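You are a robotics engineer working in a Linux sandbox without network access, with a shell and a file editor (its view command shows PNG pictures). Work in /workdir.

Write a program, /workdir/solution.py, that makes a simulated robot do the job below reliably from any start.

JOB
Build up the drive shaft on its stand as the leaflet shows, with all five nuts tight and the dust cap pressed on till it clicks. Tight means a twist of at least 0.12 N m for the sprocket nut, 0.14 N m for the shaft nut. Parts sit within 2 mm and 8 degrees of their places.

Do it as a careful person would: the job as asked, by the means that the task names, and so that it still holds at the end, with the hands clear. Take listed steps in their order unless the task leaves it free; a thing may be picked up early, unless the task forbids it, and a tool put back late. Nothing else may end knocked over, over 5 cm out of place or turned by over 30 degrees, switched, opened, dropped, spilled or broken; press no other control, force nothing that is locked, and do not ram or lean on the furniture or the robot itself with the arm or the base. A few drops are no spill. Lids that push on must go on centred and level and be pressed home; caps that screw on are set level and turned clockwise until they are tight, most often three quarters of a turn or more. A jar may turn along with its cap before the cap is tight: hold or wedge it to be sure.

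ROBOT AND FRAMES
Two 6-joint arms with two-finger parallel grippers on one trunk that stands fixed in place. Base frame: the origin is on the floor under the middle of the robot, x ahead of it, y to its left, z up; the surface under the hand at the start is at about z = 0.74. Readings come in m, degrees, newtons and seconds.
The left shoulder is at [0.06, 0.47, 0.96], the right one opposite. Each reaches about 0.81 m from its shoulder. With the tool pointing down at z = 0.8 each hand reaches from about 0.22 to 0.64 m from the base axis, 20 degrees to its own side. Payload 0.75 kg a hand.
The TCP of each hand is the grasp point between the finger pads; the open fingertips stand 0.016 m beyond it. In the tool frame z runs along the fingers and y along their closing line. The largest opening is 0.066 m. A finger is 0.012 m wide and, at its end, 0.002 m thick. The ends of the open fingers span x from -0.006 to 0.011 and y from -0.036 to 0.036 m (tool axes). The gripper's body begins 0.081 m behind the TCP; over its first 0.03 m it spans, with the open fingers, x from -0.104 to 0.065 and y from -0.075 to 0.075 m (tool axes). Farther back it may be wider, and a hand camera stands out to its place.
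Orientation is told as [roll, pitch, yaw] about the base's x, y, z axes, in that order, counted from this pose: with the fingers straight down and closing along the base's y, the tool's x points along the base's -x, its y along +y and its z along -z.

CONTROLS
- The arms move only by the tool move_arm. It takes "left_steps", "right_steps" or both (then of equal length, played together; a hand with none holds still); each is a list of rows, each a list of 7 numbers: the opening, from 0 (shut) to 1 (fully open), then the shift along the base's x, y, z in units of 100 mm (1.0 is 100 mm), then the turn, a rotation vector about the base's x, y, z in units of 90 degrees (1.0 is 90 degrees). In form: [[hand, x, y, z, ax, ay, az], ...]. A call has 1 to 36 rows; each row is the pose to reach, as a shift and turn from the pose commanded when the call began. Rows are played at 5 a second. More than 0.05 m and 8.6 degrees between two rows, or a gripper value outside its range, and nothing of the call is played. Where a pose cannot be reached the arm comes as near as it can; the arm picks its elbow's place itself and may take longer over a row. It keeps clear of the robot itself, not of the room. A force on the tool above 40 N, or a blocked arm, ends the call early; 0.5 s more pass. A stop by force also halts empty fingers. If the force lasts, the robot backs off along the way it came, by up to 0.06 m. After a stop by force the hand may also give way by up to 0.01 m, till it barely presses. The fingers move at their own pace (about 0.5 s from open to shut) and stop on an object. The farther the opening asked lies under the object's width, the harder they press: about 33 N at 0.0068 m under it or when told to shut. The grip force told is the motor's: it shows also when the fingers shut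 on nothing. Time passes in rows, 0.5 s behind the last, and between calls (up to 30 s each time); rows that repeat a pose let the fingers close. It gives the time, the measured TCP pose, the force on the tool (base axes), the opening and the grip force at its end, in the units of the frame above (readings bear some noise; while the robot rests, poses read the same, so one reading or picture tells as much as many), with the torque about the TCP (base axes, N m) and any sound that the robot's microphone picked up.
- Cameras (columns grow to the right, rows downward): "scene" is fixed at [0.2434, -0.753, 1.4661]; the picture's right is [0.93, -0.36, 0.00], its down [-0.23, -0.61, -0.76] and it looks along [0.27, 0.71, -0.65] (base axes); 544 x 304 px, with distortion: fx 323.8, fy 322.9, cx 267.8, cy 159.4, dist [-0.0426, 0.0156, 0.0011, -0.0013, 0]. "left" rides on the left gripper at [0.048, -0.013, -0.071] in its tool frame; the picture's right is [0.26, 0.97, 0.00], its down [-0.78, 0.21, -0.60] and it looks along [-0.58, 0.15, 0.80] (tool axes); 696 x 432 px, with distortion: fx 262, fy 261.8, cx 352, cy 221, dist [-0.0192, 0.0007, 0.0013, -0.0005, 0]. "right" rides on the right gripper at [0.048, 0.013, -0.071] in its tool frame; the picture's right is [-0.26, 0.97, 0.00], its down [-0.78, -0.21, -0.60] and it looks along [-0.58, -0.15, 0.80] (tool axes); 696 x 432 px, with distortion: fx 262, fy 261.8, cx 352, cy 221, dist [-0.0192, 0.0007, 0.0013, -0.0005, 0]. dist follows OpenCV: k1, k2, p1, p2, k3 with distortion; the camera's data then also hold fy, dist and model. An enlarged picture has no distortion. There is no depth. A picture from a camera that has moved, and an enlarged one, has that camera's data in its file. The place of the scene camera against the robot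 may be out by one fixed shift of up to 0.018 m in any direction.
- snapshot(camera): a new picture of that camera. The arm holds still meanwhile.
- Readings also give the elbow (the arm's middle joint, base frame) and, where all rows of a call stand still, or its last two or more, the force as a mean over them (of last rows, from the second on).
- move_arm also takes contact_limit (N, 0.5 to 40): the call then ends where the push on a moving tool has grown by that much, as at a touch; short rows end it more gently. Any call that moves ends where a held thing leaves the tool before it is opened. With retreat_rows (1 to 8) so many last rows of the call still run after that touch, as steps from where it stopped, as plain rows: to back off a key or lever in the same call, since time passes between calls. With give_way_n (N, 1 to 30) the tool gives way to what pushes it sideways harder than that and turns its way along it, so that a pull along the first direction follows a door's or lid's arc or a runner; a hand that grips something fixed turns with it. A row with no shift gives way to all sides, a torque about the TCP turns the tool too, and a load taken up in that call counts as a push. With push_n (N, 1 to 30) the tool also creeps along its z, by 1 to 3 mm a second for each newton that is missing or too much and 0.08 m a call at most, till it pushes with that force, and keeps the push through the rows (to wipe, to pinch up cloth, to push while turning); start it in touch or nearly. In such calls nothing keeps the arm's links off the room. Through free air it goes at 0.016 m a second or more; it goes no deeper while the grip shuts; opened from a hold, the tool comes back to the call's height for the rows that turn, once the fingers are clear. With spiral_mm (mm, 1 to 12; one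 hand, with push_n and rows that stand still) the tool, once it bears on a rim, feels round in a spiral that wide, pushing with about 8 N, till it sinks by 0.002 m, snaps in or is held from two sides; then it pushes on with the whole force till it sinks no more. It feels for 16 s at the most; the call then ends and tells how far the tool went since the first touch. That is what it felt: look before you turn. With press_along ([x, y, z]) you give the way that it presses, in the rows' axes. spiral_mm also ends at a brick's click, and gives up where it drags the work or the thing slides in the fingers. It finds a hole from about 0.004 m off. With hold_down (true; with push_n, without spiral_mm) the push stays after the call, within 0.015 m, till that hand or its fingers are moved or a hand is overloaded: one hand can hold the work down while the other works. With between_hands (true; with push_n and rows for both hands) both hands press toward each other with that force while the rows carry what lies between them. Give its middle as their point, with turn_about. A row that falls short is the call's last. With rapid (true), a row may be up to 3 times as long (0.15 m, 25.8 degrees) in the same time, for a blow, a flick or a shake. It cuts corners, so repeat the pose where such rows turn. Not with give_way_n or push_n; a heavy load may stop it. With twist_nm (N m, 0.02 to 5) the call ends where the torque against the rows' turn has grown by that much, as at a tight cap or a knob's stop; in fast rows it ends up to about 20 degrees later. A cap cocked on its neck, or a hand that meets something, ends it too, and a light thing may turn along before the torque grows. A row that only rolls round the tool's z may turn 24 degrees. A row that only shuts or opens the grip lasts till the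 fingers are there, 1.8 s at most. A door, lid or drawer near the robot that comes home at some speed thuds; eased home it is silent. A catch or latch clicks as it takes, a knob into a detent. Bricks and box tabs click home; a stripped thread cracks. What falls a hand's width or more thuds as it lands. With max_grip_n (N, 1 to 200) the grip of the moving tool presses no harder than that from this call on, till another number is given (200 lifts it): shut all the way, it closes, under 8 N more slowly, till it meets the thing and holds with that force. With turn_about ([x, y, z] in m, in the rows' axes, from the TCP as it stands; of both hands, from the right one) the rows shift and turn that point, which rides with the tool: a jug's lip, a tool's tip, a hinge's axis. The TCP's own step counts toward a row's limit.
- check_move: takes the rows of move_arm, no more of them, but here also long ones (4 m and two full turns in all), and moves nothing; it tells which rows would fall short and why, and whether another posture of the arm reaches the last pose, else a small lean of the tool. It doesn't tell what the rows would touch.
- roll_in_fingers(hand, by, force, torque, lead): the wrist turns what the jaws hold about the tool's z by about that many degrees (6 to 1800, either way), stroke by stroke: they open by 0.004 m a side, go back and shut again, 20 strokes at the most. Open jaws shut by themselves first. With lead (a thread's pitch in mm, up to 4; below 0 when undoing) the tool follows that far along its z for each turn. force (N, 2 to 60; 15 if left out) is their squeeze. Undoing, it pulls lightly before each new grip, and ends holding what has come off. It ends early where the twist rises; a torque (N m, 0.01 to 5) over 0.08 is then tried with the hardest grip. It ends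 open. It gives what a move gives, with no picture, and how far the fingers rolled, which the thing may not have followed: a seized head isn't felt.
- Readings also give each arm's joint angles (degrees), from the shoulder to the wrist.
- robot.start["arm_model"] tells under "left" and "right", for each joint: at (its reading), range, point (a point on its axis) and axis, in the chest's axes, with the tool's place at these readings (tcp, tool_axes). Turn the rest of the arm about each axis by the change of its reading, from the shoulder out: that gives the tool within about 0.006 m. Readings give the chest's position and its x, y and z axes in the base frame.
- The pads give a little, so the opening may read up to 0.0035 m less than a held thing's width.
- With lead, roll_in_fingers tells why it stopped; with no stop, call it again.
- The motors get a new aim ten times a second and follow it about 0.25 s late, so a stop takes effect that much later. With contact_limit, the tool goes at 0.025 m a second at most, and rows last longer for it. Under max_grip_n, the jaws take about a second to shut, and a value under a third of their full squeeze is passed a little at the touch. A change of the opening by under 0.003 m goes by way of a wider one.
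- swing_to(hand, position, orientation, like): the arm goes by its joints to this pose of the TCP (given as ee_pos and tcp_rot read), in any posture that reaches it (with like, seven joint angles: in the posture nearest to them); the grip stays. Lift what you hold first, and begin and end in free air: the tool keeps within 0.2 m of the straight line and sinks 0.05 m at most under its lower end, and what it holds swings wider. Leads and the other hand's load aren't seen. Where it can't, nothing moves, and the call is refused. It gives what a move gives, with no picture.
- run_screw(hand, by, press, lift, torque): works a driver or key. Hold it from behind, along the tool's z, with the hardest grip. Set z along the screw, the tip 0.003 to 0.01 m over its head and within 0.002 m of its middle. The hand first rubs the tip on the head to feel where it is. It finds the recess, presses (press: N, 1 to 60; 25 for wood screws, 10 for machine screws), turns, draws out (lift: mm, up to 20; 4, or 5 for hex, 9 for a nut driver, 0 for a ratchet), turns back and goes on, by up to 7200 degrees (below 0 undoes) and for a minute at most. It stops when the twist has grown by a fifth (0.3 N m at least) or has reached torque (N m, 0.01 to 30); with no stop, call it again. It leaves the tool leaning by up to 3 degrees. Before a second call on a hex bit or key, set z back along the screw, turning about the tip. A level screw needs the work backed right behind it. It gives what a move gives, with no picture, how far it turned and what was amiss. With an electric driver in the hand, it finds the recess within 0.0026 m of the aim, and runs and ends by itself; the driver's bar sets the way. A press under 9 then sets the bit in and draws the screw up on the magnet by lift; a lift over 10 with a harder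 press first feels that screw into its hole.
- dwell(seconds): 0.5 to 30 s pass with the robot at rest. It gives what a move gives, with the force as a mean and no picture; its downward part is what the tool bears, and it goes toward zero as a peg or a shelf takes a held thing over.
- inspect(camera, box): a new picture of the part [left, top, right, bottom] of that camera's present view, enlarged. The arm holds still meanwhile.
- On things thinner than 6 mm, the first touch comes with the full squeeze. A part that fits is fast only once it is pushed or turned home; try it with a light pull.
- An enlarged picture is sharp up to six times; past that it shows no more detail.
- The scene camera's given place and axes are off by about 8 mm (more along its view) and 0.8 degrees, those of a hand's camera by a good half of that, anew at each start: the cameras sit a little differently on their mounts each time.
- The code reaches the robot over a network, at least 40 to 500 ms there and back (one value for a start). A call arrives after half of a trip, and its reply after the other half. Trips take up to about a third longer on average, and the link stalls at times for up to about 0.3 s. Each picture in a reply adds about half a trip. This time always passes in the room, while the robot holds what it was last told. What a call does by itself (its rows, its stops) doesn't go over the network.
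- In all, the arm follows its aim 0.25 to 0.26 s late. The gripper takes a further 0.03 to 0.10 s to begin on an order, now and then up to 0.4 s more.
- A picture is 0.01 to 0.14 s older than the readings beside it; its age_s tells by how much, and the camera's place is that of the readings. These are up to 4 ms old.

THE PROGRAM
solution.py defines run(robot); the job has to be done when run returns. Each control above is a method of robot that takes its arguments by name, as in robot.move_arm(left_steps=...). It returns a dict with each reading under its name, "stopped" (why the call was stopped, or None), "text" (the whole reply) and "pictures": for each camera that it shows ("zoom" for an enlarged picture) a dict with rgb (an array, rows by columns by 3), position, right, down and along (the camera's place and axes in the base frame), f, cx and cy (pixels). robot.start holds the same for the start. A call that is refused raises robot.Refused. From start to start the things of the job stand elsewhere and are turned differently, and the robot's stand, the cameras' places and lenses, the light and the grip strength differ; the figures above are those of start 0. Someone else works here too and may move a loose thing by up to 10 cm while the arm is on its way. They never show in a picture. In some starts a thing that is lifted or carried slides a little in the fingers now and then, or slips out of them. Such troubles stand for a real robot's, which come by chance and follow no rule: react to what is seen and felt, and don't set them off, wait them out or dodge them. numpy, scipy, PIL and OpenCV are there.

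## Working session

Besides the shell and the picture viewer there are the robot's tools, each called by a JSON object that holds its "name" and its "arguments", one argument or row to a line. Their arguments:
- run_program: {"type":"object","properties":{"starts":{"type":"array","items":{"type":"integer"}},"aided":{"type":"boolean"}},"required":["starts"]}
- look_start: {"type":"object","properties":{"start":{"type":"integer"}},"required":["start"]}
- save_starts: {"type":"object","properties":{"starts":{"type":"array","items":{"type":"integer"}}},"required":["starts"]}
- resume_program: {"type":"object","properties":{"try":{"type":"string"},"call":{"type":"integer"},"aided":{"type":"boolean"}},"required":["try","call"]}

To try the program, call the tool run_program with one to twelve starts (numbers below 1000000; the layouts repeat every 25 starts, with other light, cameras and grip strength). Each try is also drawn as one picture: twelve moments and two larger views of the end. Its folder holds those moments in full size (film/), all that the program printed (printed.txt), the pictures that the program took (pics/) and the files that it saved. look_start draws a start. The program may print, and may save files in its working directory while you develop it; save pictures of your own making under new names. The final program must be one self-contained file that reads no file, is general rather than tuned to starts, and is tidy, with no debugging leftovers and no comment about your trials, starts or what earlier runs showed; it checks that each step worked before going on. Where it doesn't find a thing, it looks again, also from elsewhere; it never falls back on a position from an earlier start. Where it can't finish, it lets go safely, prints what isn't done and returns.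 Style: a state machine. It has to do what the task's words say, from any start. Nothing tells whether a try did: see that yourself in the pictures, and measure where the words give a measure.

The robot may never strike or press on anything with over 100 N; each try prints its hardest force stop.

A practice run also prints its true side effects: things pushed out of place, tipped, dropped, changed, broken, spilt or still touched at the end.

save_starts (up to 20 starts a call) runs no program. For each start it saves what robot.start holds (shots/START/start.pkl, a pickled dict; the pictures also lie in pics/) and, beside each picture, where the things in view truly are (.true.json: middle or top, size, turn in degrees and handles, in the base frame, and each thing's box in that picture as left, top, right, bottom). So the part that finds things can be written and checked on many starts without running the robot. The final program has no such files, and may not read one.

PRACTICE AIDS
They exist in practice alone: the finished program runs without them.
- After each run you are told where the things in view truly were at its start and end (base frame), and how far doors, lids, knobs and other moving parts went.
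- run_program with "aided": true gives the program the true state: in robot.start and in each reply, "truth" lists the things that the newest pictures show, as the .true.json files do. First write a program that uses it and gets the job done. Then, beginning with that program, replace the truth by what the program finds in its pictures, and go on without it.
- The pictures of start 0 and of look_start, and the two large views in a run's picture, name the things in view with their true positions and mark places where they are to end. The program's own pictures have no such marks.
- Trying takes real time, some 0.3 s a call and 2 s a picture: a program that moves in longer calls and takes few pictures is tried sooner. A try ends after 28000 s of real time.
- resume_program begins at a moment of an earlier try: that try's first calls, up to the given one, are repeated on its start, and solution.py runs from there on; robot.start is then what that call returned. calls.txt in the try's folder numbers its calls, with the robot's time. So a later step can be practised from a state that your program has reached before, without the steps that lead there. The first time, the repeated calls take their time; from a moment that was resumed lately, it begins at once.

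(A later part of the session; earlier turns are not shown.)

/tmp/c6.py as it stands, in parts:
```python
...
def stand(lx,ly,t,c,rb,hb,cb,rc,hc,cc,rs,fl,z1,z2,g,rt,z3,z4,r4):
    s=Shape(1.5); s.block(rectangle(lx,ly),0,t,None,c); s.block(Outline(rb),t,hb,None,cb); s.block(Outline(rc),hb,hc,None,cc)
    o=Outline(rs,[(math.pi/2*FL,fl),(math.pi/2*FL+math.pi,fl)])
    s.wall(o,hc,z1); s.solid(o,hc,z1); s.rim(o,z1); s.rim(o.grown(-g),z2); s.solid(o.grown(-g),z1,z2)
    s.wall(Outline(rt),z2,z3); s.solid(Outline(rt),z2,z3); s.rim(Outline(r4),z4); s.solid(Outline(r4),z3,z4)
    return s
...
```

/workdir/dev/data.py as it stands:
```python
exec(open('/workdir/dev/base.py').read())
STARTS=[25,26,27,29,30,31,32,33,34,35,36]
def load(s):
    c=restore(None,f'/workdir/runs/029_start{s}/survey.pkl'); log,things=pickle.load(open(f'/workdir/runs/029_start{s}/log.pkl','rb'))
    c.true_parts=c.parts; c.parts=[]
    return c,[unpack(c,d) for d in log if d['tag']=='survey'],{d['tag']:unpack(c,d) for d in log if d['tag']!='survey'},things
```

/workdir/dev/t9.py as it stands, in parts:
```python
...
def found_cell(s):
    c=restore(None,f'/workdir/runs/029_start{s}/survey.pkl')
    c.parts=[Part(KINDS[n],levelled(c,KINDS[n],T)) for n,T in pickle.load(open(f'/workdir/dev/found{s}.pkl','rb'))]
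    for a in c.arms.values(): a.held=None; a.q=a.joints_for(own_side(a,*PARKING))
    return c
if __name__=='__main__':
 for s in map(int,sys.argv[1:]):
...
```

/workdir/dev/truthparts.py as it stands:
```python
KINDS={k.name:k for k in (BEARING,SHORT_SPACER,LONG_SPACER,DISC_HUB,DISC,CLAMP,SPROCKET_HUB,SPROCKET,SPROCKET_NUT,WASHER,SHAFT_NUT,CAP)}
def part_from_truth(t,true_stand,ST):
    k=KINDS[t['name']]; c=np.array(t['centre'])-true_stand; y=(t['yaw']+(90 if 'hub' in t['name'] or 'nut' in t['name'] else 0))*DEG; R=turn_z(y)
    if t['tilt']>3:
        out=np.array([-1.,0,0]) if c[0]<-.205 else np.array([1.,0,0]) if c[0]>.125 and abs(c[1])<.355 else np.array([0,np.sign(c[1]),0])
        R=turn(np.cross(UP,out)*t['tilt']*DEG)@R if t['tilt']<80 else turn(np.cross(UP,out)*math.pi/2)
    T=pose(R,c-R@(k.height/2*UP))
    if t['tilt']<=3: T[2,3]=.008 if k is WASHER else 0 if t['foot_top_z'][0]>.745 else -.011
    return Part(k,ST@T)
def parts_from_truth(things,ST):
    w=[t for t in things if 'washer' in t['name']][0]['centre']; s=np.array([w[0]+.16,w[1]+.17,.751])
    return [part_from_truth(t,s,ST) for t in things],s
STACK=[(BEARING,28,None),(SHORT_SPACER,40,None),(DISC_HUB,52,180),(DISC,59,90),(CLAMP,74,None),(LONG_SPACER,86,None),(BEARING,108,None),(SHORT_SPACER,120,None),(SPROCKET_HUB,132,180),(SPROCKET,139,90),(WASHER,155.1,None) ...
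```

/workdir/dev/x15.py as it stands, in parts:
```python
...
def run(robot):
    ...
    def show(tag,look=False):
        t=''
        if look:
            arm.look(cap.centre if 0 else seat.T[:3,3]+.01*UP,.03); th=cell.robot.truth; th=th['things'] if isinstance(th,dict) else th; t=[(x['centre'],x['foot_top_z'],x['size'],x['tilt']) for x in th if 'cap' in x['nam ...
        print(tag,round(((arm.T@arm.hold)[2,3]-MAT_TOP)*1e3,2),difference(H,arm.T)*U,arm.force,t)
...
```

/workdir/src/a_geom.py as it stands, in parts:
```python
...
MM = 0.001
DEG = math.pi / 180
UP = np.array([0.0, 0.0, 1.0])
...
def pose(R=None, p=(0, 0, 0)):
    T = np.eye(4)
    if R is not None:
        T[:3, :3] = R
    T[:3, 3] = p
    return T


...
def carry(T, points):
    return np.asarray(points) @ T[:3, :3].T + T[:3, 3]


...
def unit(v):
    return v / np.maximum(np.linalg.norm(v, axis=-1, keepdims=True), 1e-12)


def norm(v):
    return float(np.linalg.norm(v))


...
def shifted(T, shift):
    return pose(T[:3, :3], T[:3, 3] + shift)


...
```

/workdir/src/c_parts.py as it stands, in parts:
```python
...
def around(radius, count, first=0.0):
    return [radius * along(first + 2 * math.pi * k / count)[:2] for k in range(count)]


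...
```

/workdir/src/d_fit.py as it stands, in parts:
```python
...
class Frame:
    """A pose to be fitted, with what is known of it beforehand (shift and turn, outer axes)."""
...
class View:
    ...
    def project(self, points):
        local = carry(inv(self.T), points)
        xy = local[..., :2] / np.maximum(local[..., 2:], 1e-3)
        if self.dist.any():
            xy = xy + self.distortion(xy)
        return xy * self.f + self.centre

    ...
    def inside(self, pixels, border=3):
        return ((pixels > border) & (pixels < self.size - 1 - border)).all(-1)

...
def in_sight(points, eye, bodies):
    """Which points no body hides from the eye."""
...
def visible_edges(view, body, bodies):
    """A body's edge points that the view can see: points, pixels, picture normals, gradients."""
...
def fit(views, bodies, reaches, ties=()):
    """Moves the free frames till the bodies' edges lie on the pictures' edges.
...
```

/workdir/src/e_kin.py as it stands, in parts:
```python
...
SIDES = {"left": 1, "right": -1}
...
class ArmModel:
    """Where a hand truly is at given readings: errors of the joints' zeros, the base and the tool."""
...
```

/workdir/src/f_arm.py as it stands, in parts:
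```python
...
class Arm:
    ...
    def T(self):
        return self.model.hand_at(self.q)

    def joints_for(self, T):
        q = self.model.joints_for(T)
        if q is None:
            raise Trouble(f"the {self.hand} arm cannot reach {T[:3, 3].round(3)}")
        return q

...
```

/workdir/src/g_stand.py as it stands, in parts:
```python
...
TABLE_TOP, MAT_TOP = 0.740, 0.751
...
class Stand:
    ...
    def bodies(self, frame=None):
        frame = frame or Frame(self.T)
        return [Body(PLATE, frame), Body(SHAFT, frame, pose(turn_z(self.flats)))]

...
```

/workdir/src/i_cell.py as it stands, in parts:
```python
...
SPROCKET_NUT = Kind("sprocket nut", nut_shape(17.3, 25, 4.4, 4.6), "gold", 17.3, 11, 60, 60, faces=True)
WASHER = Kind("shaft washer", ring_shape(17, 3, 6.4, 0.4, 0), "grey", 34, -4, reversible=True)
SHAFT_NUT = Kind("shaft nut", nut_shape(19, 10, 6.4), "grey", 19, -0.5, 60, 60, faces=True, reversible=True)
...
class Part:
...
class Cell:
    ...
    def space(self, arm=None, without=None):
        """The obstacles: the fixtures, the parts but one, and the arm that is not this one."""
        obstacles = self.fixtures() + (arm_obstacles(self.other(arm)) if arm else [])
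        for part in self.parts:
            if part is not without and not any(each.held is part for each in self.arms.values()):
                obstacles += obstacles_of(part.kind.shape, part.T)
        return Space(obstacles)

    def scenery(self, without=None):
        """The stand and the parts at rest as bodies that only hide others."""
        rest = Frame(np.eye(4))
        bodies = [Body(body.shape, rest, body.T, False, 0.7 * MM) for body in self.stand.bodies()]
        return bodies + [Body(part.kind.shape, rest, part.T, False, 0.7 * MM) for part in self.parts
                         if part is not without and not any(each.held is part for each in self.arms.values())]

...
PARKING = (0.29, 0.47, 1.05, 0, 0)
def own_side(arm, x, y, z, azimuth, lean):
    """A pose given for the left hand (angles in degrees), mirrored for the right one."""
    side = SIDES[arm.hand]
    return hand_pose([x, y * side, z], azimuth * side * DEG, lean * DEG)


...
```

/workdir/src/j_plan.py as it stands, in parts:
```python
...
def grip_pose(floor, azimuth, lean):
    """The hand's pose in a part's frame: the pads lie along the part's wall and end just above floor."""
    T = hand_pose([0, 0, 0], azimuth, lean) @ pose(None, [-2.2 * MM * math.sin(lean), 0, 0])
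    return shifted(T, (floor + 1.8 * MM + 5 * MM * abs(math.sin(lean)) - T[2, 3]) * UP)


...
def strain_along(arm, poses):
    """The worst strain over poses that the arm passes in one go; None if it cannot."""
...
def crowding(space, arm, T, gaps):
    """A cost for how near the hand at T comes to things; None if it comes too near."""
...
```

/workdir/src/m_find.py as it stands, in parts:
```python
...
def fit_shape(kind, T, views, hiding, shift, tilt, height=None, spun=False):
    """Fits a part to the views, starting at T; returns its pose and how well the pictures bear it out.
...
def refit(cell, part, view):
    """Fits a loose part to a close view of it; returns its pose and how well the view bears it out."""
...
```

```bash
cd /workdir; cat > /tmp/a.py <<'E'
exec(open('/workdir/dev/t9.py').read().replace("__name__=='__main__'","0"))
c=found_cell(27)
for a in c.arms.values(): a.model=ArmModel(a.hand); a.q=a.joints_for(own_side(a,*PARKING))
for sx,sy in ((.5,.011),(.55,.061),(.55,.011),(.55,-.039),(.5,-.039),(.55,.111)):
    c.board=c.stand.T=pose(None,[sx,sy,MAT_TOP]); S=c.stand.T
    base=[Part(k,S@pose(None,[0,0,z*MM])) for k,z,_ in STACK[:10]]; nuts=[Part(SPROCKET_NUT,S@pose(None,np.r_[at,142]*MM)) for at in around(38,4)]
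    sn=Part(SHAFT_NUT,S@pose(None,[0,0,.157])); print('stand',sx,sy)
    for k,n in enumerate(nuts+[sn]):
        c.parts=base+(nuts if k==4 else [nuts[j] for j in ([],[0,2],[0],[0,1,2])[k]])+[Part(WASHER,S@pose(None,[0,0,.154]))]*(k==4); sp=c.space(); R=[]
        for a,lean,lift in itertools.product(c.arms.values(),range(20,56,5),(0,3,6) if k<4 else (0,2)):
            ok=[]
            for f in range(-130,131,10):
                H=pose(None,n.T[:3,3])@grip_pose(n.kind.floor+lift*MM,f*DEG,lean*DEG)
                ok.append(strain_along(a,[H,shifted(H,.011*UP)]) is not None and crowding(sp,a,H,(n.kind.width*1.155+.008,n.kind.width)) is not None)
            runs=[(len(list(g)),v) for v,g in itertools.groupby(ok)]; L=max([r[0] for r in runs if r[1]]+[0])
            if L: i=''.join('01'[x] for x in ok).index('1'*L); R.append(((L-1)*10,a.hand[0],lean,lift,-130+i*10))
        print('  ',k,sorted(R,key=lambda r:(-r[0],r[3],r[2]))[:3],'| min lean for 60:',min([r[2] for r in R if r[0]>=60]+[99]))
E
OMP_NUM_THREADS=1 python3 /tmp/a.py
```

```text
stand 0.5 0.011
   0 [(90, 'l', 40, 6, -90), (70, 'l', 35, 3, -80), (70, 'l', 35, 6, -80)] | min lean for 60: 35
   1 [(130, 'l', 30, 3, -110), (130, 'l', 35, 3, -110), (130, 'l', 40, 3, -110)] | min lean for 60: 20
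   2 [(140, 'l', 40, 3, -120), (140, 'l', 45, 3, -120), (140, 'l', 45, 6, -120)] | min lean for 60: 20
   3 [(130, 'r', 40, 3, -20), (130, 'r', 45, 3, -20), (130, 'r', 45, 6, -20)] | min lean for 60: 20
   4 [(110, 'l', 35, 0, -100), (110, 'l', 35, 2, -100), (110, 'l', 40, 2, -100)] | min lean for 60: 25
stand 0.55 0.061
   0 [(80, 'l', 40, 6, -80), (70, 'l', 35, 3, -70), (70, 'l', 35, 6, -70)] | min lean for 60: 35
   1 [(130, 'l', 35, 3, -100), (130, 'l', 40, 3, -100), (130, 'l', 45, 3, -100)] | min lean for 60: 20
   2 [(140, 'l', 45, 3, -110), (140, 'l', 45, 6, -110), (130, 'l', 35, 3, -110)] | min lean for 60: 20
   3 [(90, 'r', 55, 3, 0), (90, 'l', 40, 6, -90), (90, 'r', 55, 6, 0)] | min lean for 60: 35
   4 [(120, 'l', 45, 2, -100), (100, 'l', 35, 0, -90), (100, 'l', 35, 2, -90)] | min lean for 60: 25
stand 0.55 0.011
   0 [(40, 'l', 40, 6, -60), (20, 'l', 45, 3, -30), (20, 'l', 50, 3, -80)] | min lean for 60: 99
   1 [(120, 'l', 50, 3, -100), (120, 'l', 50, 6, -100), (110, 'l', 45, 3, -100)] | min lean for 60: 25
   2 [(110, 'l', 40, 3, -100), (110, 'l', 45, 3, -100), (110, 'l', 50, 3, -100)] | min lean for 60: 25
   3 [(100, 'r', 45, 3, -10), (100, 'r', 50, 3, -10), (100, 'r', 45, 6, -10)] | min lean for 60: 30
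   4 [(90, 'l', 45, 2, -90), (80, 'l', 40, 2, -80), (70, 'r', 45, 2, 10)] | min lean for 60: 35
stand 0.55 -0.039
   0 [(60, 'r', 40, 6, 10), (40, 'r', 35, 3, 20), (40, 'r', 35, 6, 20)] | min lean for 60: 40
   1 [(90, 'l', 50, 3, -90), (90, 'l', 50, 6, -90), (80, 'l', 45, 3, -80)] | min lean for 60: 40
   2 [(130, 'r', 45, 3, -20), (130, 'r', 45, 6, -20), (120, 'r', 40, 3, -20)] | min lean for 60: 20
   3 [(120, 'r', 40, 3, -20), (120, 'r', 45, 3, -20), (120, 'r', 40, 6, -20)] | min lean for 60: 20
   4 [(100, 'r', 40, 2, -10), (100, 'r', 45, 2, -10), (80, 'r', 35, 0, 0)] | min lean for 60: 30
stand 0.5 -0.039
   0 [(100, 'r', 35, 3, -10), (100, 'r', 35, 6, -10), (100, 'r', 40, 6, -10)] | min lean for 60: 25
   1 [(110, 'l', 45, 3, -100), (110, 'l', 50, 3, -100), (110, 'r', 40, 6, -10)] | min lean for 60: 25
   2 [(150, 'r', 30, 3, -30), (150, 'r', 35, 3, -30), (150, 'r', 40, 3, -30)] | min lean for 60: 20
   3 [(150, 'r', 35, 3, -30), (150, 'r', 40, 3, -30), (150, 'r', 45, 3, -30)] | min lean for 60: 20
   4 [(130, 'r', 35, 0, -20), (130, 'r', 35, 2, -20), (130, 'r', 40, 2, -20)] | min lean for 60: 20
stand 0.55 0.111
   0 [(110, 'l', 40, 6, -90), (100, 'l', 35, 3, -80), (100, 'l', 35, 6, -80)] | min lean for 60: 25
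   1 [(150, 'l', 25, 3, -110), (150, 'l', 30, 3, -110), (150, 'l', 35, 3, -110)] | min lean for 60: 20
   2 [(160, 'l', 20, 3, -120), (160, 'l', 25, 3, -120), (160, 'l', 30, 3, -120)] | min lean for 60: 20
   3 [(120, 'l', 40, 6, -100), (110, 'l', 35, 3, -90), (110, 'l', 35, 6, -90)] | min lean for 60: 20
   4 [(130, 'l', 30, 0, -100), (130, 'l', 35, 0, -100), (130, 'l', 30, 2, -100)] | min lean for 60: 20
```

```bash
cd /workdir; cat > dev/t13.py <<'E'
exec(open('/workdir/dev/t9.py').read().replace("__name__=='__main__'","0"))
import collections
D=collections.defaultdict(list)
for s in STARTS:
    c,V,C,th=load(s); c.parts=found_cell(s).parts
    for k,v in C.items():
        tp=c.true_parts[k]; p=min(c.parts,key=lambda p:norm(p.centre-tp.centre))
        if p.T[2,2]<.9999: continue
        T,sc=refit(c,p,v)
        if sc<.45: continue
        T,sc=fit_shape(p.kind,T,[v],c.scenery(p),3*MM,1*DEG); e=((T@p.kind.middle)[:3,3]-tp.centre)*1e3; r=tp.centre-v.T[:3,3]; h=unit(r*[1,1,0]); dip=math.atan2(-r[2],norm(r[:2]))
        D[p.kind.name].append([e@h,e[2],e@unit(r),e@(h*math.sin(dip)+UP*math.cos(dip)),dip/DEG,norm(r)*1e3,s,SIDES[v.arm.hand]])
for n,L in D.items(): L=np.array(L); print(f'{n:18s}',len(L),'out,z,ray,perp,dip,dist',L.mean(0)[:6],'sd',L.std(0)[:4])
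A=np.vstack([np.array(L)-np.r_[np.mean(L,0)[:4],0,0,0,0] for L in D.values()])
for s in STARTS: print(s,*[A[(A[:,6]==s)&(A[:,7]==h)].mean(0)[:4] for h in (1,-1)])
E
OMP_NUM_THREADS=1 python3 dev/t13.py; cat dev/gcal.py | head -50
```

```text
red disc hub       8 out,z,ray,perp,dip,dist [ -0.69   1.18  -1.27   0.48  38.4  117.39] sd [0.31 0.35 0.45 0.18]
short spacer       18 out,z,ray,perp,dip,dist [ -0.37   1.2   -1.11   0.57  45.62 121.26] sd [0.39 0.36 0.48 0.24]
sprocket nut       42 out,z,ray,perp,dip,dist [  1.46  -0.37   1.33   0.75  45.02 120.9 ] sd [0.71 0.48 0.63 0.54]
chain sprocket     8 out,z,ray,perp,dip,dist [  0.69   0.69  -0.08   0.98  48.66 119.31] sd [0.47 0.48 0.36 0.55]
shaft washer       11 out,z,ray,perp,dip,dist [ -0.12   0.73  -0.62   0.43  45.54 120.32] sd [0.4  0.23 0.26 0.36]
blue sprocket hub  10 out,z,ray,perp,dip,dist [ -0.3    1.06  -0.88   0.66  37.02 114.89] sd [0.65 0.55 0.37 0.77]
shaft nut          9 out,z,ray,perp,dip,dist [  0.02   0.23  -0.16   0.17  49.53 122.68] sd [0.41 0.35 0.3  0.44]
long spacer        5 out,z,ray,perp,dip,dist [ -0.54   0.9   -0.97   0.38  37.67 120.85] sd [0.77 0.47 0.86 0.3 ]
ball bearing       12 out,z,ray,perp,dip,dist [ -0.42   1.54  -1.49   0.55  54.65 125.96] sd [0.55 0.39 0.44 0.54]
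brake disc         8 out,z,ray,perp,dip,dist [ -0.39   1.49  -1.42   0.59  52.61 121.36] sd [0.36 0.25 0.24 0.37]
clamp plate        8 out,z,ray,perp,dip,dist [  0.52   0.06   0.32   0.4   44.33 121.64] sd [0.34 0.62 0.63 0.34]
dust cap           1 out,z,ray,perp,dip,dist [  0.52   0.02   0.29   0.43  53.42 121.51] sd [0. 0. 0. 0.]
25 [ 0.19 -0.15  0.25  0.  ] [-0.25 -0.06 -0.12 -0.28]
26 [-0.33 -0.28 -0.04 -0.39] [0.77 0.33 0.38 0.72]
27 [ 0.02  0.13 -0.05  0.14] [ 0.32 -0.51  0.58 -0.19]
29 [-0.48  0.04 -0.35 -0.32] [ 0.53 -0.16  0.49  0.22]
30 [0.13 0.2  0.04 0.19] [-0.13  0.32 -0.33  0.14]
31 [ 0.46 -0.42  0.62  0.05] [0.72 0.45 0.14 0.83]
32 [-0.14 -0.03 -0.1  -0.11] [-0.01  0.12 -0.08  0.07]
33 [-0.07  0.17 -0.16  0.09] [-0.23  0.04 -0.24 -0.11]
34 [-0.16  0.49 -0.45  0.27] [-0.22 -0.28  0.06 -0.31]
35 [-0.37 -0.22 -0.12 -0.39] [-0.49 -0.6   0.04 -0.75]
36 [0.45 0.1  0.18 0.37] [-0.01  0.25 -0.2   0.18]
exec(open('/workdir/dev/tools.py').read())
from scipy.spatial import cKDTree
def gcal(make,P,items,frames,reaches,fixed=(),sig=1.0):
    """items: (view, fn(shapes)->bodies); frames: list of free Frames; make(**P)->shapes"""
    P=dict(P); P0=dict(P); keys=[k for k in P if k not in fixed]; slot={id(f):slice(6*k,6*k+6) for k,f in enumerate(frames)}; n=6*len(frames); N=n+len(keys)
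    for reach in reaches:
        S=make(**P); Sk=[make(**{**P,k:P[k]+1e-4}) for k in keys]; rows=[]
        for v,fn in items:
            B=fn(S); Bk=[fn(s) for s in Sk]
            for bi,b in enumerate(B):
                if not b.matched: continue
                pts,px,nr,gr=visible_edges(v,b,B)
                if not len(pts): continue
                eye=carry(inv(b.T),v.T[:3,3]); E0=carry(b.T,b.shape.edges(eye)[0]); idx=cKDTree(E0).query(pts)[1]
                J=np.zeros((len(pts),N))
                for f,sg in ((b.frame,1),(v.frame,-1)):
                    if id(f) in slot: J[:,slot[id(f)]]+=sg*pose_jacobian(pts,gr,f)
                for j,bk in enumerate(Bk):
                    if bk[bi].shape is b.shape and np.allclose(bk[bi].T,b.T,atol=1e-12): continue
                    E1=carry(bk[bi].T,bk[bi].shape.edges(eye)[0])
                    if len(E1)==len(E0): J[:,n+j]=((E1-E0)[idx]*gr).sum(1)/1e-4
                span=float(np.clip(reach*v.scale_at(pts.mean(0)),2.5,70))
                rows.append((J,*edges_across(v,px,nr,span),np.tile([span,.6],(len(pts),1))))
        J,pl,st,w=(np.vstack(c) for c in zip(*rows))
        pr,pu=prior_terms(frames,slot,()); prior=np.zeros((N,N)); prior[:n,:n]=pr; prior[n:,n:]=np.eye(len(keys))/sig**2
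        pull=np.r_[pu,[(P0[k]-P[k])/sig**2 for k in keys]]; step=np.zeros(N)
        for share in np.geomspace(.45,.16,7):
            width=np.maximum(w[:,:1]*share,w[:,1:])
            m=st*np.exp(-.5*((pl-(J@step)[:,None])/width)**2); m/=(m.sum(1,keepdims=True)+.12)*(2*width)**2
            H=prior+J.T@(J*m.sum(1,keepdims=True)); step=np.linalg.solve(H,pull+J.T@(m*pl).sum(1))
        for f in frames: f.T=nudged(f.T,step[slot[id(f)]])
        for j,k in enumerate(keys): P[k]+=step[n+j]
    sd=np.sqrt(np.diag(np.linalg.inv(H)))[n:]
    print({k:(round(float(P[k]),2),round(float(s),2)) for k,s in zip(keys,sd)})
    return P
def toolT(r,h): return pose(Rotation.from_euler('xyz',r[h+'_tcp_rot'],degrees=True).as_matrix()@np.diag([-1.,1,-1]),r[h+'_ee_pos'])
U=np.array([1e3,1e3,1e3,57.3,57.3,57.3])
```

```bash
cd /workdir; cat > /tmp/a.py <<'E'
exec(open('/workdir/dev/t9.py').read().replace("__name__=='__main__'","0"))
import collections
D=collections.defaultdict(list)
for s in STARTS:
    c,V,C,th=load(s); c.parts=found_cell(s).parts
    for k,tp in enumerate(c.true_parts):
        p=min(c.parts,key=lambda p:norm(p.centre-tp.centre))
        if p.T[2,2]<.9999 or p.kind.radius<.019: continue
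        for v in V:
            if not v.inside(v.project(carry(p.T,p.kind.skin))).all() or not in_sight(carry(p.T,p.kind.skin),v.T[:3,3],v.fingers).all(): continue
            T,sc=fit_shape(p.kind,p.T,[v],c.scenery(p),2*MM,1*DEG)
            for _ in range(2): T,sc=fit_shape(p.kind,T,[v],c.scenery(p),2*MM,1*DEG)
            if sc<.45: continue
            e=((T@p.kind.middle)[:3,3]-tp.centre)*1e3; r=tp.centre-v.T[:3,3]; h=unit(r*[1,1,0]); dip=math.atan2(-r[2],norm(r[:2]))
            D[p.kind.name].append([e@h,e[2],e@unit(r),e@(h*math.sin(dip)+UP*math.cos(dip)),dip/DEG,norm(r)*1e3])
    for v in V:
        b=c.stand.bodies()[0]
        if len(visible_edges(v,b,[b])[0])>200:
            T=c.stand.T
            for _ in range(3): f=Frame(T,2*MM,.5*DEG); B=c.stand.bodies(f); B[1].matched=False; fit([v],B,np.array([4,2,1,.6])*MM); T=f.T
            e=(T-c.stand.T)[:3,3]*1e3; r=T[:3,3]-v.T[:3,3]; h=unit(r*[1,1,0]); dip=math.atan2(-r[2],norm(r[:2]))
            D['plate'].append([e@h,e[2],e@unit(r),e@(h*math.sin(dip)+UP*math.cos(dip)),dip/DEG,norm(r)*1e3])
for n,L in D.items(): L=np.array(L); print(f'{n:18s}',len(L),'out,z,ray,perp,dip,dist',L.mean(0)[:6],'sd',L.std(0)[:4])
print({t['name']:(t['size'],t['foot_top_z']) for t in th})
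E
OMP_NUM_THREADS=1 python3 /tmp/a.py
```

```text
red disc hub       19 out,z,ray,perp,dip,dist [ -0.54   1.31  -1.3    0.44  47.58 370.89] sd [0.81 0.4  0.78 0.56]
blue sprocket hub  20 out,z,ray,perp,dip,dist [ -0.41   1.06  -1.1    0.35  49.09 364.37] sd [0.37 0.49 0.57 0.2 ]
chain sprocket     13 out,z,ray,perp,dip,dist [  2.12  -1.41   2.46   0.6   49.18 358.14] sd [0.9  0.74 1.14 0.33]
plate              10 out,z,ray,perp,dip,dist [ -0.42   0.47  -0.57   0.02  44.92 403.16] sd [0.48 0.57 0.56 0.55]
brake disc         15 out,z,ray,perp,dip,dist [ -0.47   1.14  -1.17   0.38  49.01 350.9 ] sd [0.44 0.34 0.38 0.43]
ball bearing       35 out,z,ray,perp,dip,dist [  0.45  -0.19   0.44   0.05  53.87 367.51] sd [1.15 1.16 1.58 0.45]
clamp plate        25 out,z,ray,perp,dip,dist [  2.18  -2.11   3.06   0.2   47.82 381.26] sd [0.93 0.98 1.22 0.35]
{'ball bearing': ([0.04, 0.04, 0.012], [0.74, 0.752]), 'short spacer': ([0.025, 0.025, 0.012], [0.751, 0.763]), 'red disc hub': ([0.074, 0.074, 0.022], [0.739, 0.781]), 'brake disc': ([0.118, 0.118, 0.015], [0.751, 0.766]), 'clamp plate': ([0.044, 0.044, 0.012], [0.751, 0.763]), 'long spacer': ([0.025, 0.025, 0.022], [0.751, 0.773]), 'blue sprocket hub': ([0.094, 0.094, 0.022], [0.751, 0.773]), 'chain sprocket': ([0.114, 0.114, 0.015], [0.738, 0.774]), 'shaft washer': ([0.034, 0.034, 0.003], [0.759, 0.762]), 'sprocket nut': ([0.018, 0.02, 0.025], [0.751, 0.776]), 'shaft nut': ([0.019, 0.022, 0.01], [0.751, 0.761])}
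```

```bash
cd /workdir; ls; wc -l src/* dev/*.py; cat dev/mk.sh; cat src/a_geom.py src/b_model.py
```

```text
__pycache__
dev
mont.py
pics
runs
shots
solution.py
src
start0
   102 src/a_geom.py
   174 src/b_model.py
   137 src/c_parts.py
   234 src/d_fit.py
   110 src/e_kin.py
   246 src/f_arm.py
    89 src/g_stand.py
   151 src/h_space.py
   154 src/i_cell.py
   224 src/j_plan.py
    55 src/k_hands.py
    55 src/l_survey.py
   202 src/m_find.py
     1 dev/base.py
    36 dev/base0.py
    45 dev/calib.py
    14 dev/crop.py
     6 dev/data.py
     4 dev/ed.py
    37 dev/gcal.py
    45 dev/lab.py
    26 dev/m7.py
    15 dev/plot.py
    19 dev/t1.py
    13 dev/t10.py
    12 dev/t11.py
    12 dev/t12.py
    15 dev/t13.py
    29 dev/t9.py
    39 dev/tools.py
    13 dev/truthparts.py
    26 dev/x1.py
    24 dev/x10.py
    28 dev/x11.py
    53 dev/x12.py
    36 dev/x13.py
    37 dev/x14.py
    40 dev/x15.py
    27 dev/x16.py
    34 dev/x2.py
    18 dev/x3.py
    25 dev/x4.py
    22 dev/x5.py
     6 dev/x6.py
    22 dev/x7.py
     6 dev/x8.py
    16 dev/x9.py
  2734 total
#!/bin/sh
# dev/mk.sh [extra files]: concatenate production modules and extras into solution.py
cd /workdir; if [ $# -gt 0 ]; then cat src/[a-y]_*.py "$@" > solution.py; else cat src/[a-z]_*.py > solution.py; fi; python3 -m py_compile solution.py
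import copy
import itertools
import math

import cv2
import numpy as np
from scipy import ndimage
from scipy.optimize import least_squares
from scipy.sparse.csgraph import dijkstra
from scipy.spatial import ConvexHull
from scipy.spatial.transform import Rotation

MM = 0.001
DEG = math.pi / 180
UP = np.array([0.0, 0.0, 1.0])


# ----------------------------------------------------------------------------
# Geometry: poses are 4 x 4 matrices, lengths in metres, angles in radians
# ----------------------------------------------------------------------------

def pose(R=None, p=(0, 0, 0)):
    T = np.eye(4)
    if R is not None:
        T[:3, :3] = R
    T[:3, 3] = p
    return T


def inv(T):
    return pose(T[:3, :3].T, -T[:3, :3].T @ T[:3, 3])


def carry(T, points):
    return np.asarray(points) @ T[:3, :3].T + T[:3, 3]


def turn(vector):
    return cv2.Rodrigues(np.array(vector, float))[0]


def turn_vector(R):
    return Rotation.from_matrix(R).as_rotvec()


def turn_z(angle):
    return turn([0, 0, angle])


def unit(v):
    return v / np.maximum(np.linalg.norm(v, axis=-1, keepdims=True), 1e-12)


def norm(v):
    return float(np.linalg.norm(v))


def wrap(angle, period=2 * math.pi):
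    return (angle + period / 2) % period - period / 2


def angle_between(a, b):
    return math.atan2(norm(np.cross(a, b)), float(np.dot(a, b)))


def swing(a, b):
    """The least rotation that takes direction a to direction b."""
    axis = np.cross(a, b)
    if norm(axis) < 1e-9:
        axis = np.cross(a, [0.6, 0.8, 0.0])
    return turn(unit(axis) * angle_between(a, b))


def heading(v):
    return math.atan2(v[1], v[0])


def along(azimuth):
    return np.array([math.cos(azimuth), math.sin(azimuth), 0.0])


def nudged(T, step):
    """T shifted by step[:3] and turned about its own origin by step[3:] (outer axes)."""
    return pose(turn(step[3:]) @ T[:3, :3], T[:3, 3] + step[:3])


def shifted(T, shift):
    return pose(T[:3, :3], T[:3, 3] + shift)


def difference(T, origin):
    """The step that nudges origin into T."""
    return np.r_[T[:3, 3] - origin[:3, 3], turn_vector(T[:3, :3] @ origin[:3, :3].T)]


def turned_about(T, point, vector):
    R = turn(vector)
    return pose(R @ T[:3, :3], point + R @ (T[:3, 3] - point))


def skew(v):
    return np.array([[0, -v[2], v[1]], [v[2], 0, -v[0]], [-v[1], v[0], 0]])


# ----------------------------------------------------------------------------
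# Shape models: the edges a camera can see and the solids that hide them
# ----------------------------------------------------------------------------

class Convex:
    """Half-spaces n.x <= d (rows n, d), cut by an upright cylinder (x, y, radius) if one is given."""

    def __init__(self, planes=(), drum=None):
        self.planes = np.array(planes, float).reshape(-1, 4)
        self.drum = drum

    def span(self, start, ray, margin):
        """Where each line start + s * ray enters and leaves the body grown by margin."""
        enter, leave = np.full(len(start), -1e9), np.full(len(start), 1e9)
        if len(self.planes):
            room = self.planes[:, 3] + margin - start @ self.planes[:, :3].T
            rate = ray @ self.planes[:, :3].T
            rate[np.abs(rate) < 1e-12] = 1e-12
            enter = np.where(rate < 0, room / rate, -1e9).max(1)
            leave = np.where(rate > 0, room / rate, 1e9).min(1)
        if self.drum is not None:
            offset = start[:, :2] - self.drum[:2]
            a = (ray[:, :2] ** 2).sum(1) + 1e-14
            b = (offset * ray[:, :2]).sum(1)
            square = b * b - a * ((offset ** 2).sum(1) - (self.drum[2] + margin) ** 2)
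            root = np.sqrt(np.maximum(square, 0))
            enter = np.where(square > 0, np.maximum(enter, (-b - root) / a), 1e9)
            leave = np.minimum(leave, (-b + root) / a)
        return enter, leave


class Outline:
    """A convex cross-section in mm: a circle, a polygon given by its flats, or a circle with flats."""

    def __init__(self, radius=None, flats=(), at=(0, 0)):
        self.radius, self.flats, self.at = radius, list(flats), np.array(at, float)

    def grown(self, by):
        radius = None if self.radius is None else self.radius + by
        return Outline(radius, [(a, d + by) for a, d in self.flats], self.at)

    def corners(self):
        if self.radius is not None:
            spread = [(a, math.acos(d / self.radius)) for a, d in self.flats]
            return np.array([self.radius * along(a + s * w)[:2] for a, w in spread for s in (-1, 1)]
                            ).reshape(-1, 2) + self.at
        pairs = zip(self.flats, self.flats[1:] + self.flats[:1])
        return np.array([np.linalg.solve([along(a)[:2], along(b)[:2]], [d, e])
                         for (a, d), (b, e) in pairs]) + self.at

    def arc_at(self, angles):
        """Which of these directions lead to the round part of the outline."""
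        keep = np.ones(np.shape(angles), bool)
        for a, d in self.flats:
            keep &= self.radius * np.cos(angles - a) < d
        return keep

    def bounds(self):
        """Radius and half widths along x and y of what lies about the outline's own middle."""
        if self.radius is not None:
            return [self.radius] * 3
        corners = self.corners() - self.at
        return [np.linalg.norm(corners, axis=1).max(), *np.abs(corners).max(0)]

    def convex(self, low=None, high=None):
        planes = [[*along(a), (d + along(a)[:2] @ self.at) * MM] for a, d in self.flats]
        if low is not None:
            planes += [[0, 0, -1, -low * MM], [0, 0, 1, high * MM]]
        return Convex(planes, None if self.radius is None else np.r_[self.at, self.radius] * MM)


def hexagon(across_flats):
    return Outline(flats=[(k * math.pi / 3, across_flats / 2) for k in range(6)])


def two_flats(diameter, across_flats):
    return Outline(diameter / 2, [(0, across_flats / 2), (math.pi, across_flats / 2)])


def rectangle(x, y):
    return Outline(flats=[(k * math.pi / 2, (x, y)[k % 2] / 2) for k in range(4)])


class Shape:
    """Built in mm about an upright z axis; kept in metres."""

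    def __init__(self, spacing=1.8):
        self.spacing = spacing
        self.points, self.tangents = np.zeros((0, 3)), np.zeros((0, 3))
        self.walls, self.solids, self.hulls = [], [], []

    def add(self, points, tangents):
        self.points = np.vstack([self.points, np.asarray(points) * MM])
        self.tangents = np.vstack([self.tangents, unit(np.asarray(tangents, float))])
        self.middle = (self.points.min(0) + self.points.max(0)) / 2
        self.extent = np.linalg.norm(self.points - self.middle, axis=1).max() + self.spacing * MM

    def line(self, a, b, count=None):
        a, b = np.array(a, float), np.array(b, float)
        count = count or int(np.clip(norm(b - a) / self.spacing, 2, 24))
        self.add(a + np.outer((np.arange(count) + 0.5) / count, b - a), np.tile(b - a, (count, 1)))

    def rim(self, outline, z):
        corners = [[*c, z] for c in outline.corners()]
        if outline.radius is None:
            sides = zip(corners, corners[1:] + corners[:1])
        else:
            sides = zip(corners[::2], corners[1::2])
            count = int(np.clip(2 * math.pi * outline.radius / self.spacing, 10, 60))
            a = (np.arange(count) + 0.5) * 2 * math.pi / count
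            a = a[outline.arc_at(a)]
            ring = outline.at + outline.radius * np.c_[np.cos(a), np.sin(a)]
            self.add(np.c_[ring, np.full(len(a), z)], np.c_[-np.sin(a), np.cos(a), 0 * a])
        for a, b in sides:
            self.line(a, b)

    def wall(self, outline, low, high):
        for corner in outline.corners():
            self.line([*corner, low], [*corner, high])
        if outline.radius is not None:
            count = int(np.clip((high - low) / self.spacing, 2, 24))
            self.walls.append((outline, low + (high - low) * (np.arange(count) + 0.5) / count))

    def solid(self, outline, low, high, bore=None):
        self.solids.append((outline.convex(low, high), bore and bore.convex()))
        self.hulls.append((pose(None, np.r_[outline.at, (low + high) / 2] * MM),
                           np.r_[outline.bounds(), (high - low) / 2] * MM))

    def block(self, outline, low, high, bore=None, bevel=0.0, under=0.0):
        """An upright prism with its top and bottom outer edges bevelled; the bore's rims are not added."""
        self.wall(outline, low + under, high - bevel)
        self.solid(outline, low + under, high - bevel, bore)
        self.rim(outline, high - bevel)
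        self.rim(outline, low + under)
        if bevel:
            self.rim(outline.grown(-bevel), high)
            self.solid(outline.grown(-bevel), high - bevel, high, bore)
        if under:
            self.rim(outline.grown(-under), low)
            self.solid(outline.grown(-under), low, low + under, bore)

    def mouth(self, bore, z, sink=0.0):
        """The rims where a bore opens at height z; sink is its countersink, below zero at a bottom face."""
        self.rim(bore.grown(abs(sink)), z)
        if sink:
            self.rim(bore, z - sink)

    def edges(self, eye):
        """Edge points and their directions, with the round walls' silhouettes as seen from eye."""
        points, tangents = [self.points], [self.tangents]
        for outline, heights in self.walls:
            offset = eye[:2] / MM - outline.at
            spread = math.acos(min(outline.radius / max(norm(offset), 1e-6), 1))
            for a in heading(offset) + np.array([-spread, spread]):
                if spread > 0 and outline.arc_at(a):
                    side = outline.at + outline.radius * along(a)[:2]
                    points.append(np.c_[np.tile(side, (len(heights), 1)), heights] * MM)
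                    tangents.append(np.tile(UP, (len(heights), 1)))
        return np.vstack(points), np.vstack(tangents)

    def hides(self, points, eye, margin=-0.08 * MM):
        hidden = np.zeros(len(points), bool)
        ray = eye - points
        for body, bore in self.solids:
            enter, leave = body.span(points, ray, margin)
            enter, leave = np.maximum(enter, 0), np.minimum(leave, 1)
            hit = leave > enter
            if bore is not None and hit.any():
                first, last = bore.span(points, ray, -margin)
                hit &= (first > enter) | (last < leave)
            hidden |= hit
        return hidden
```

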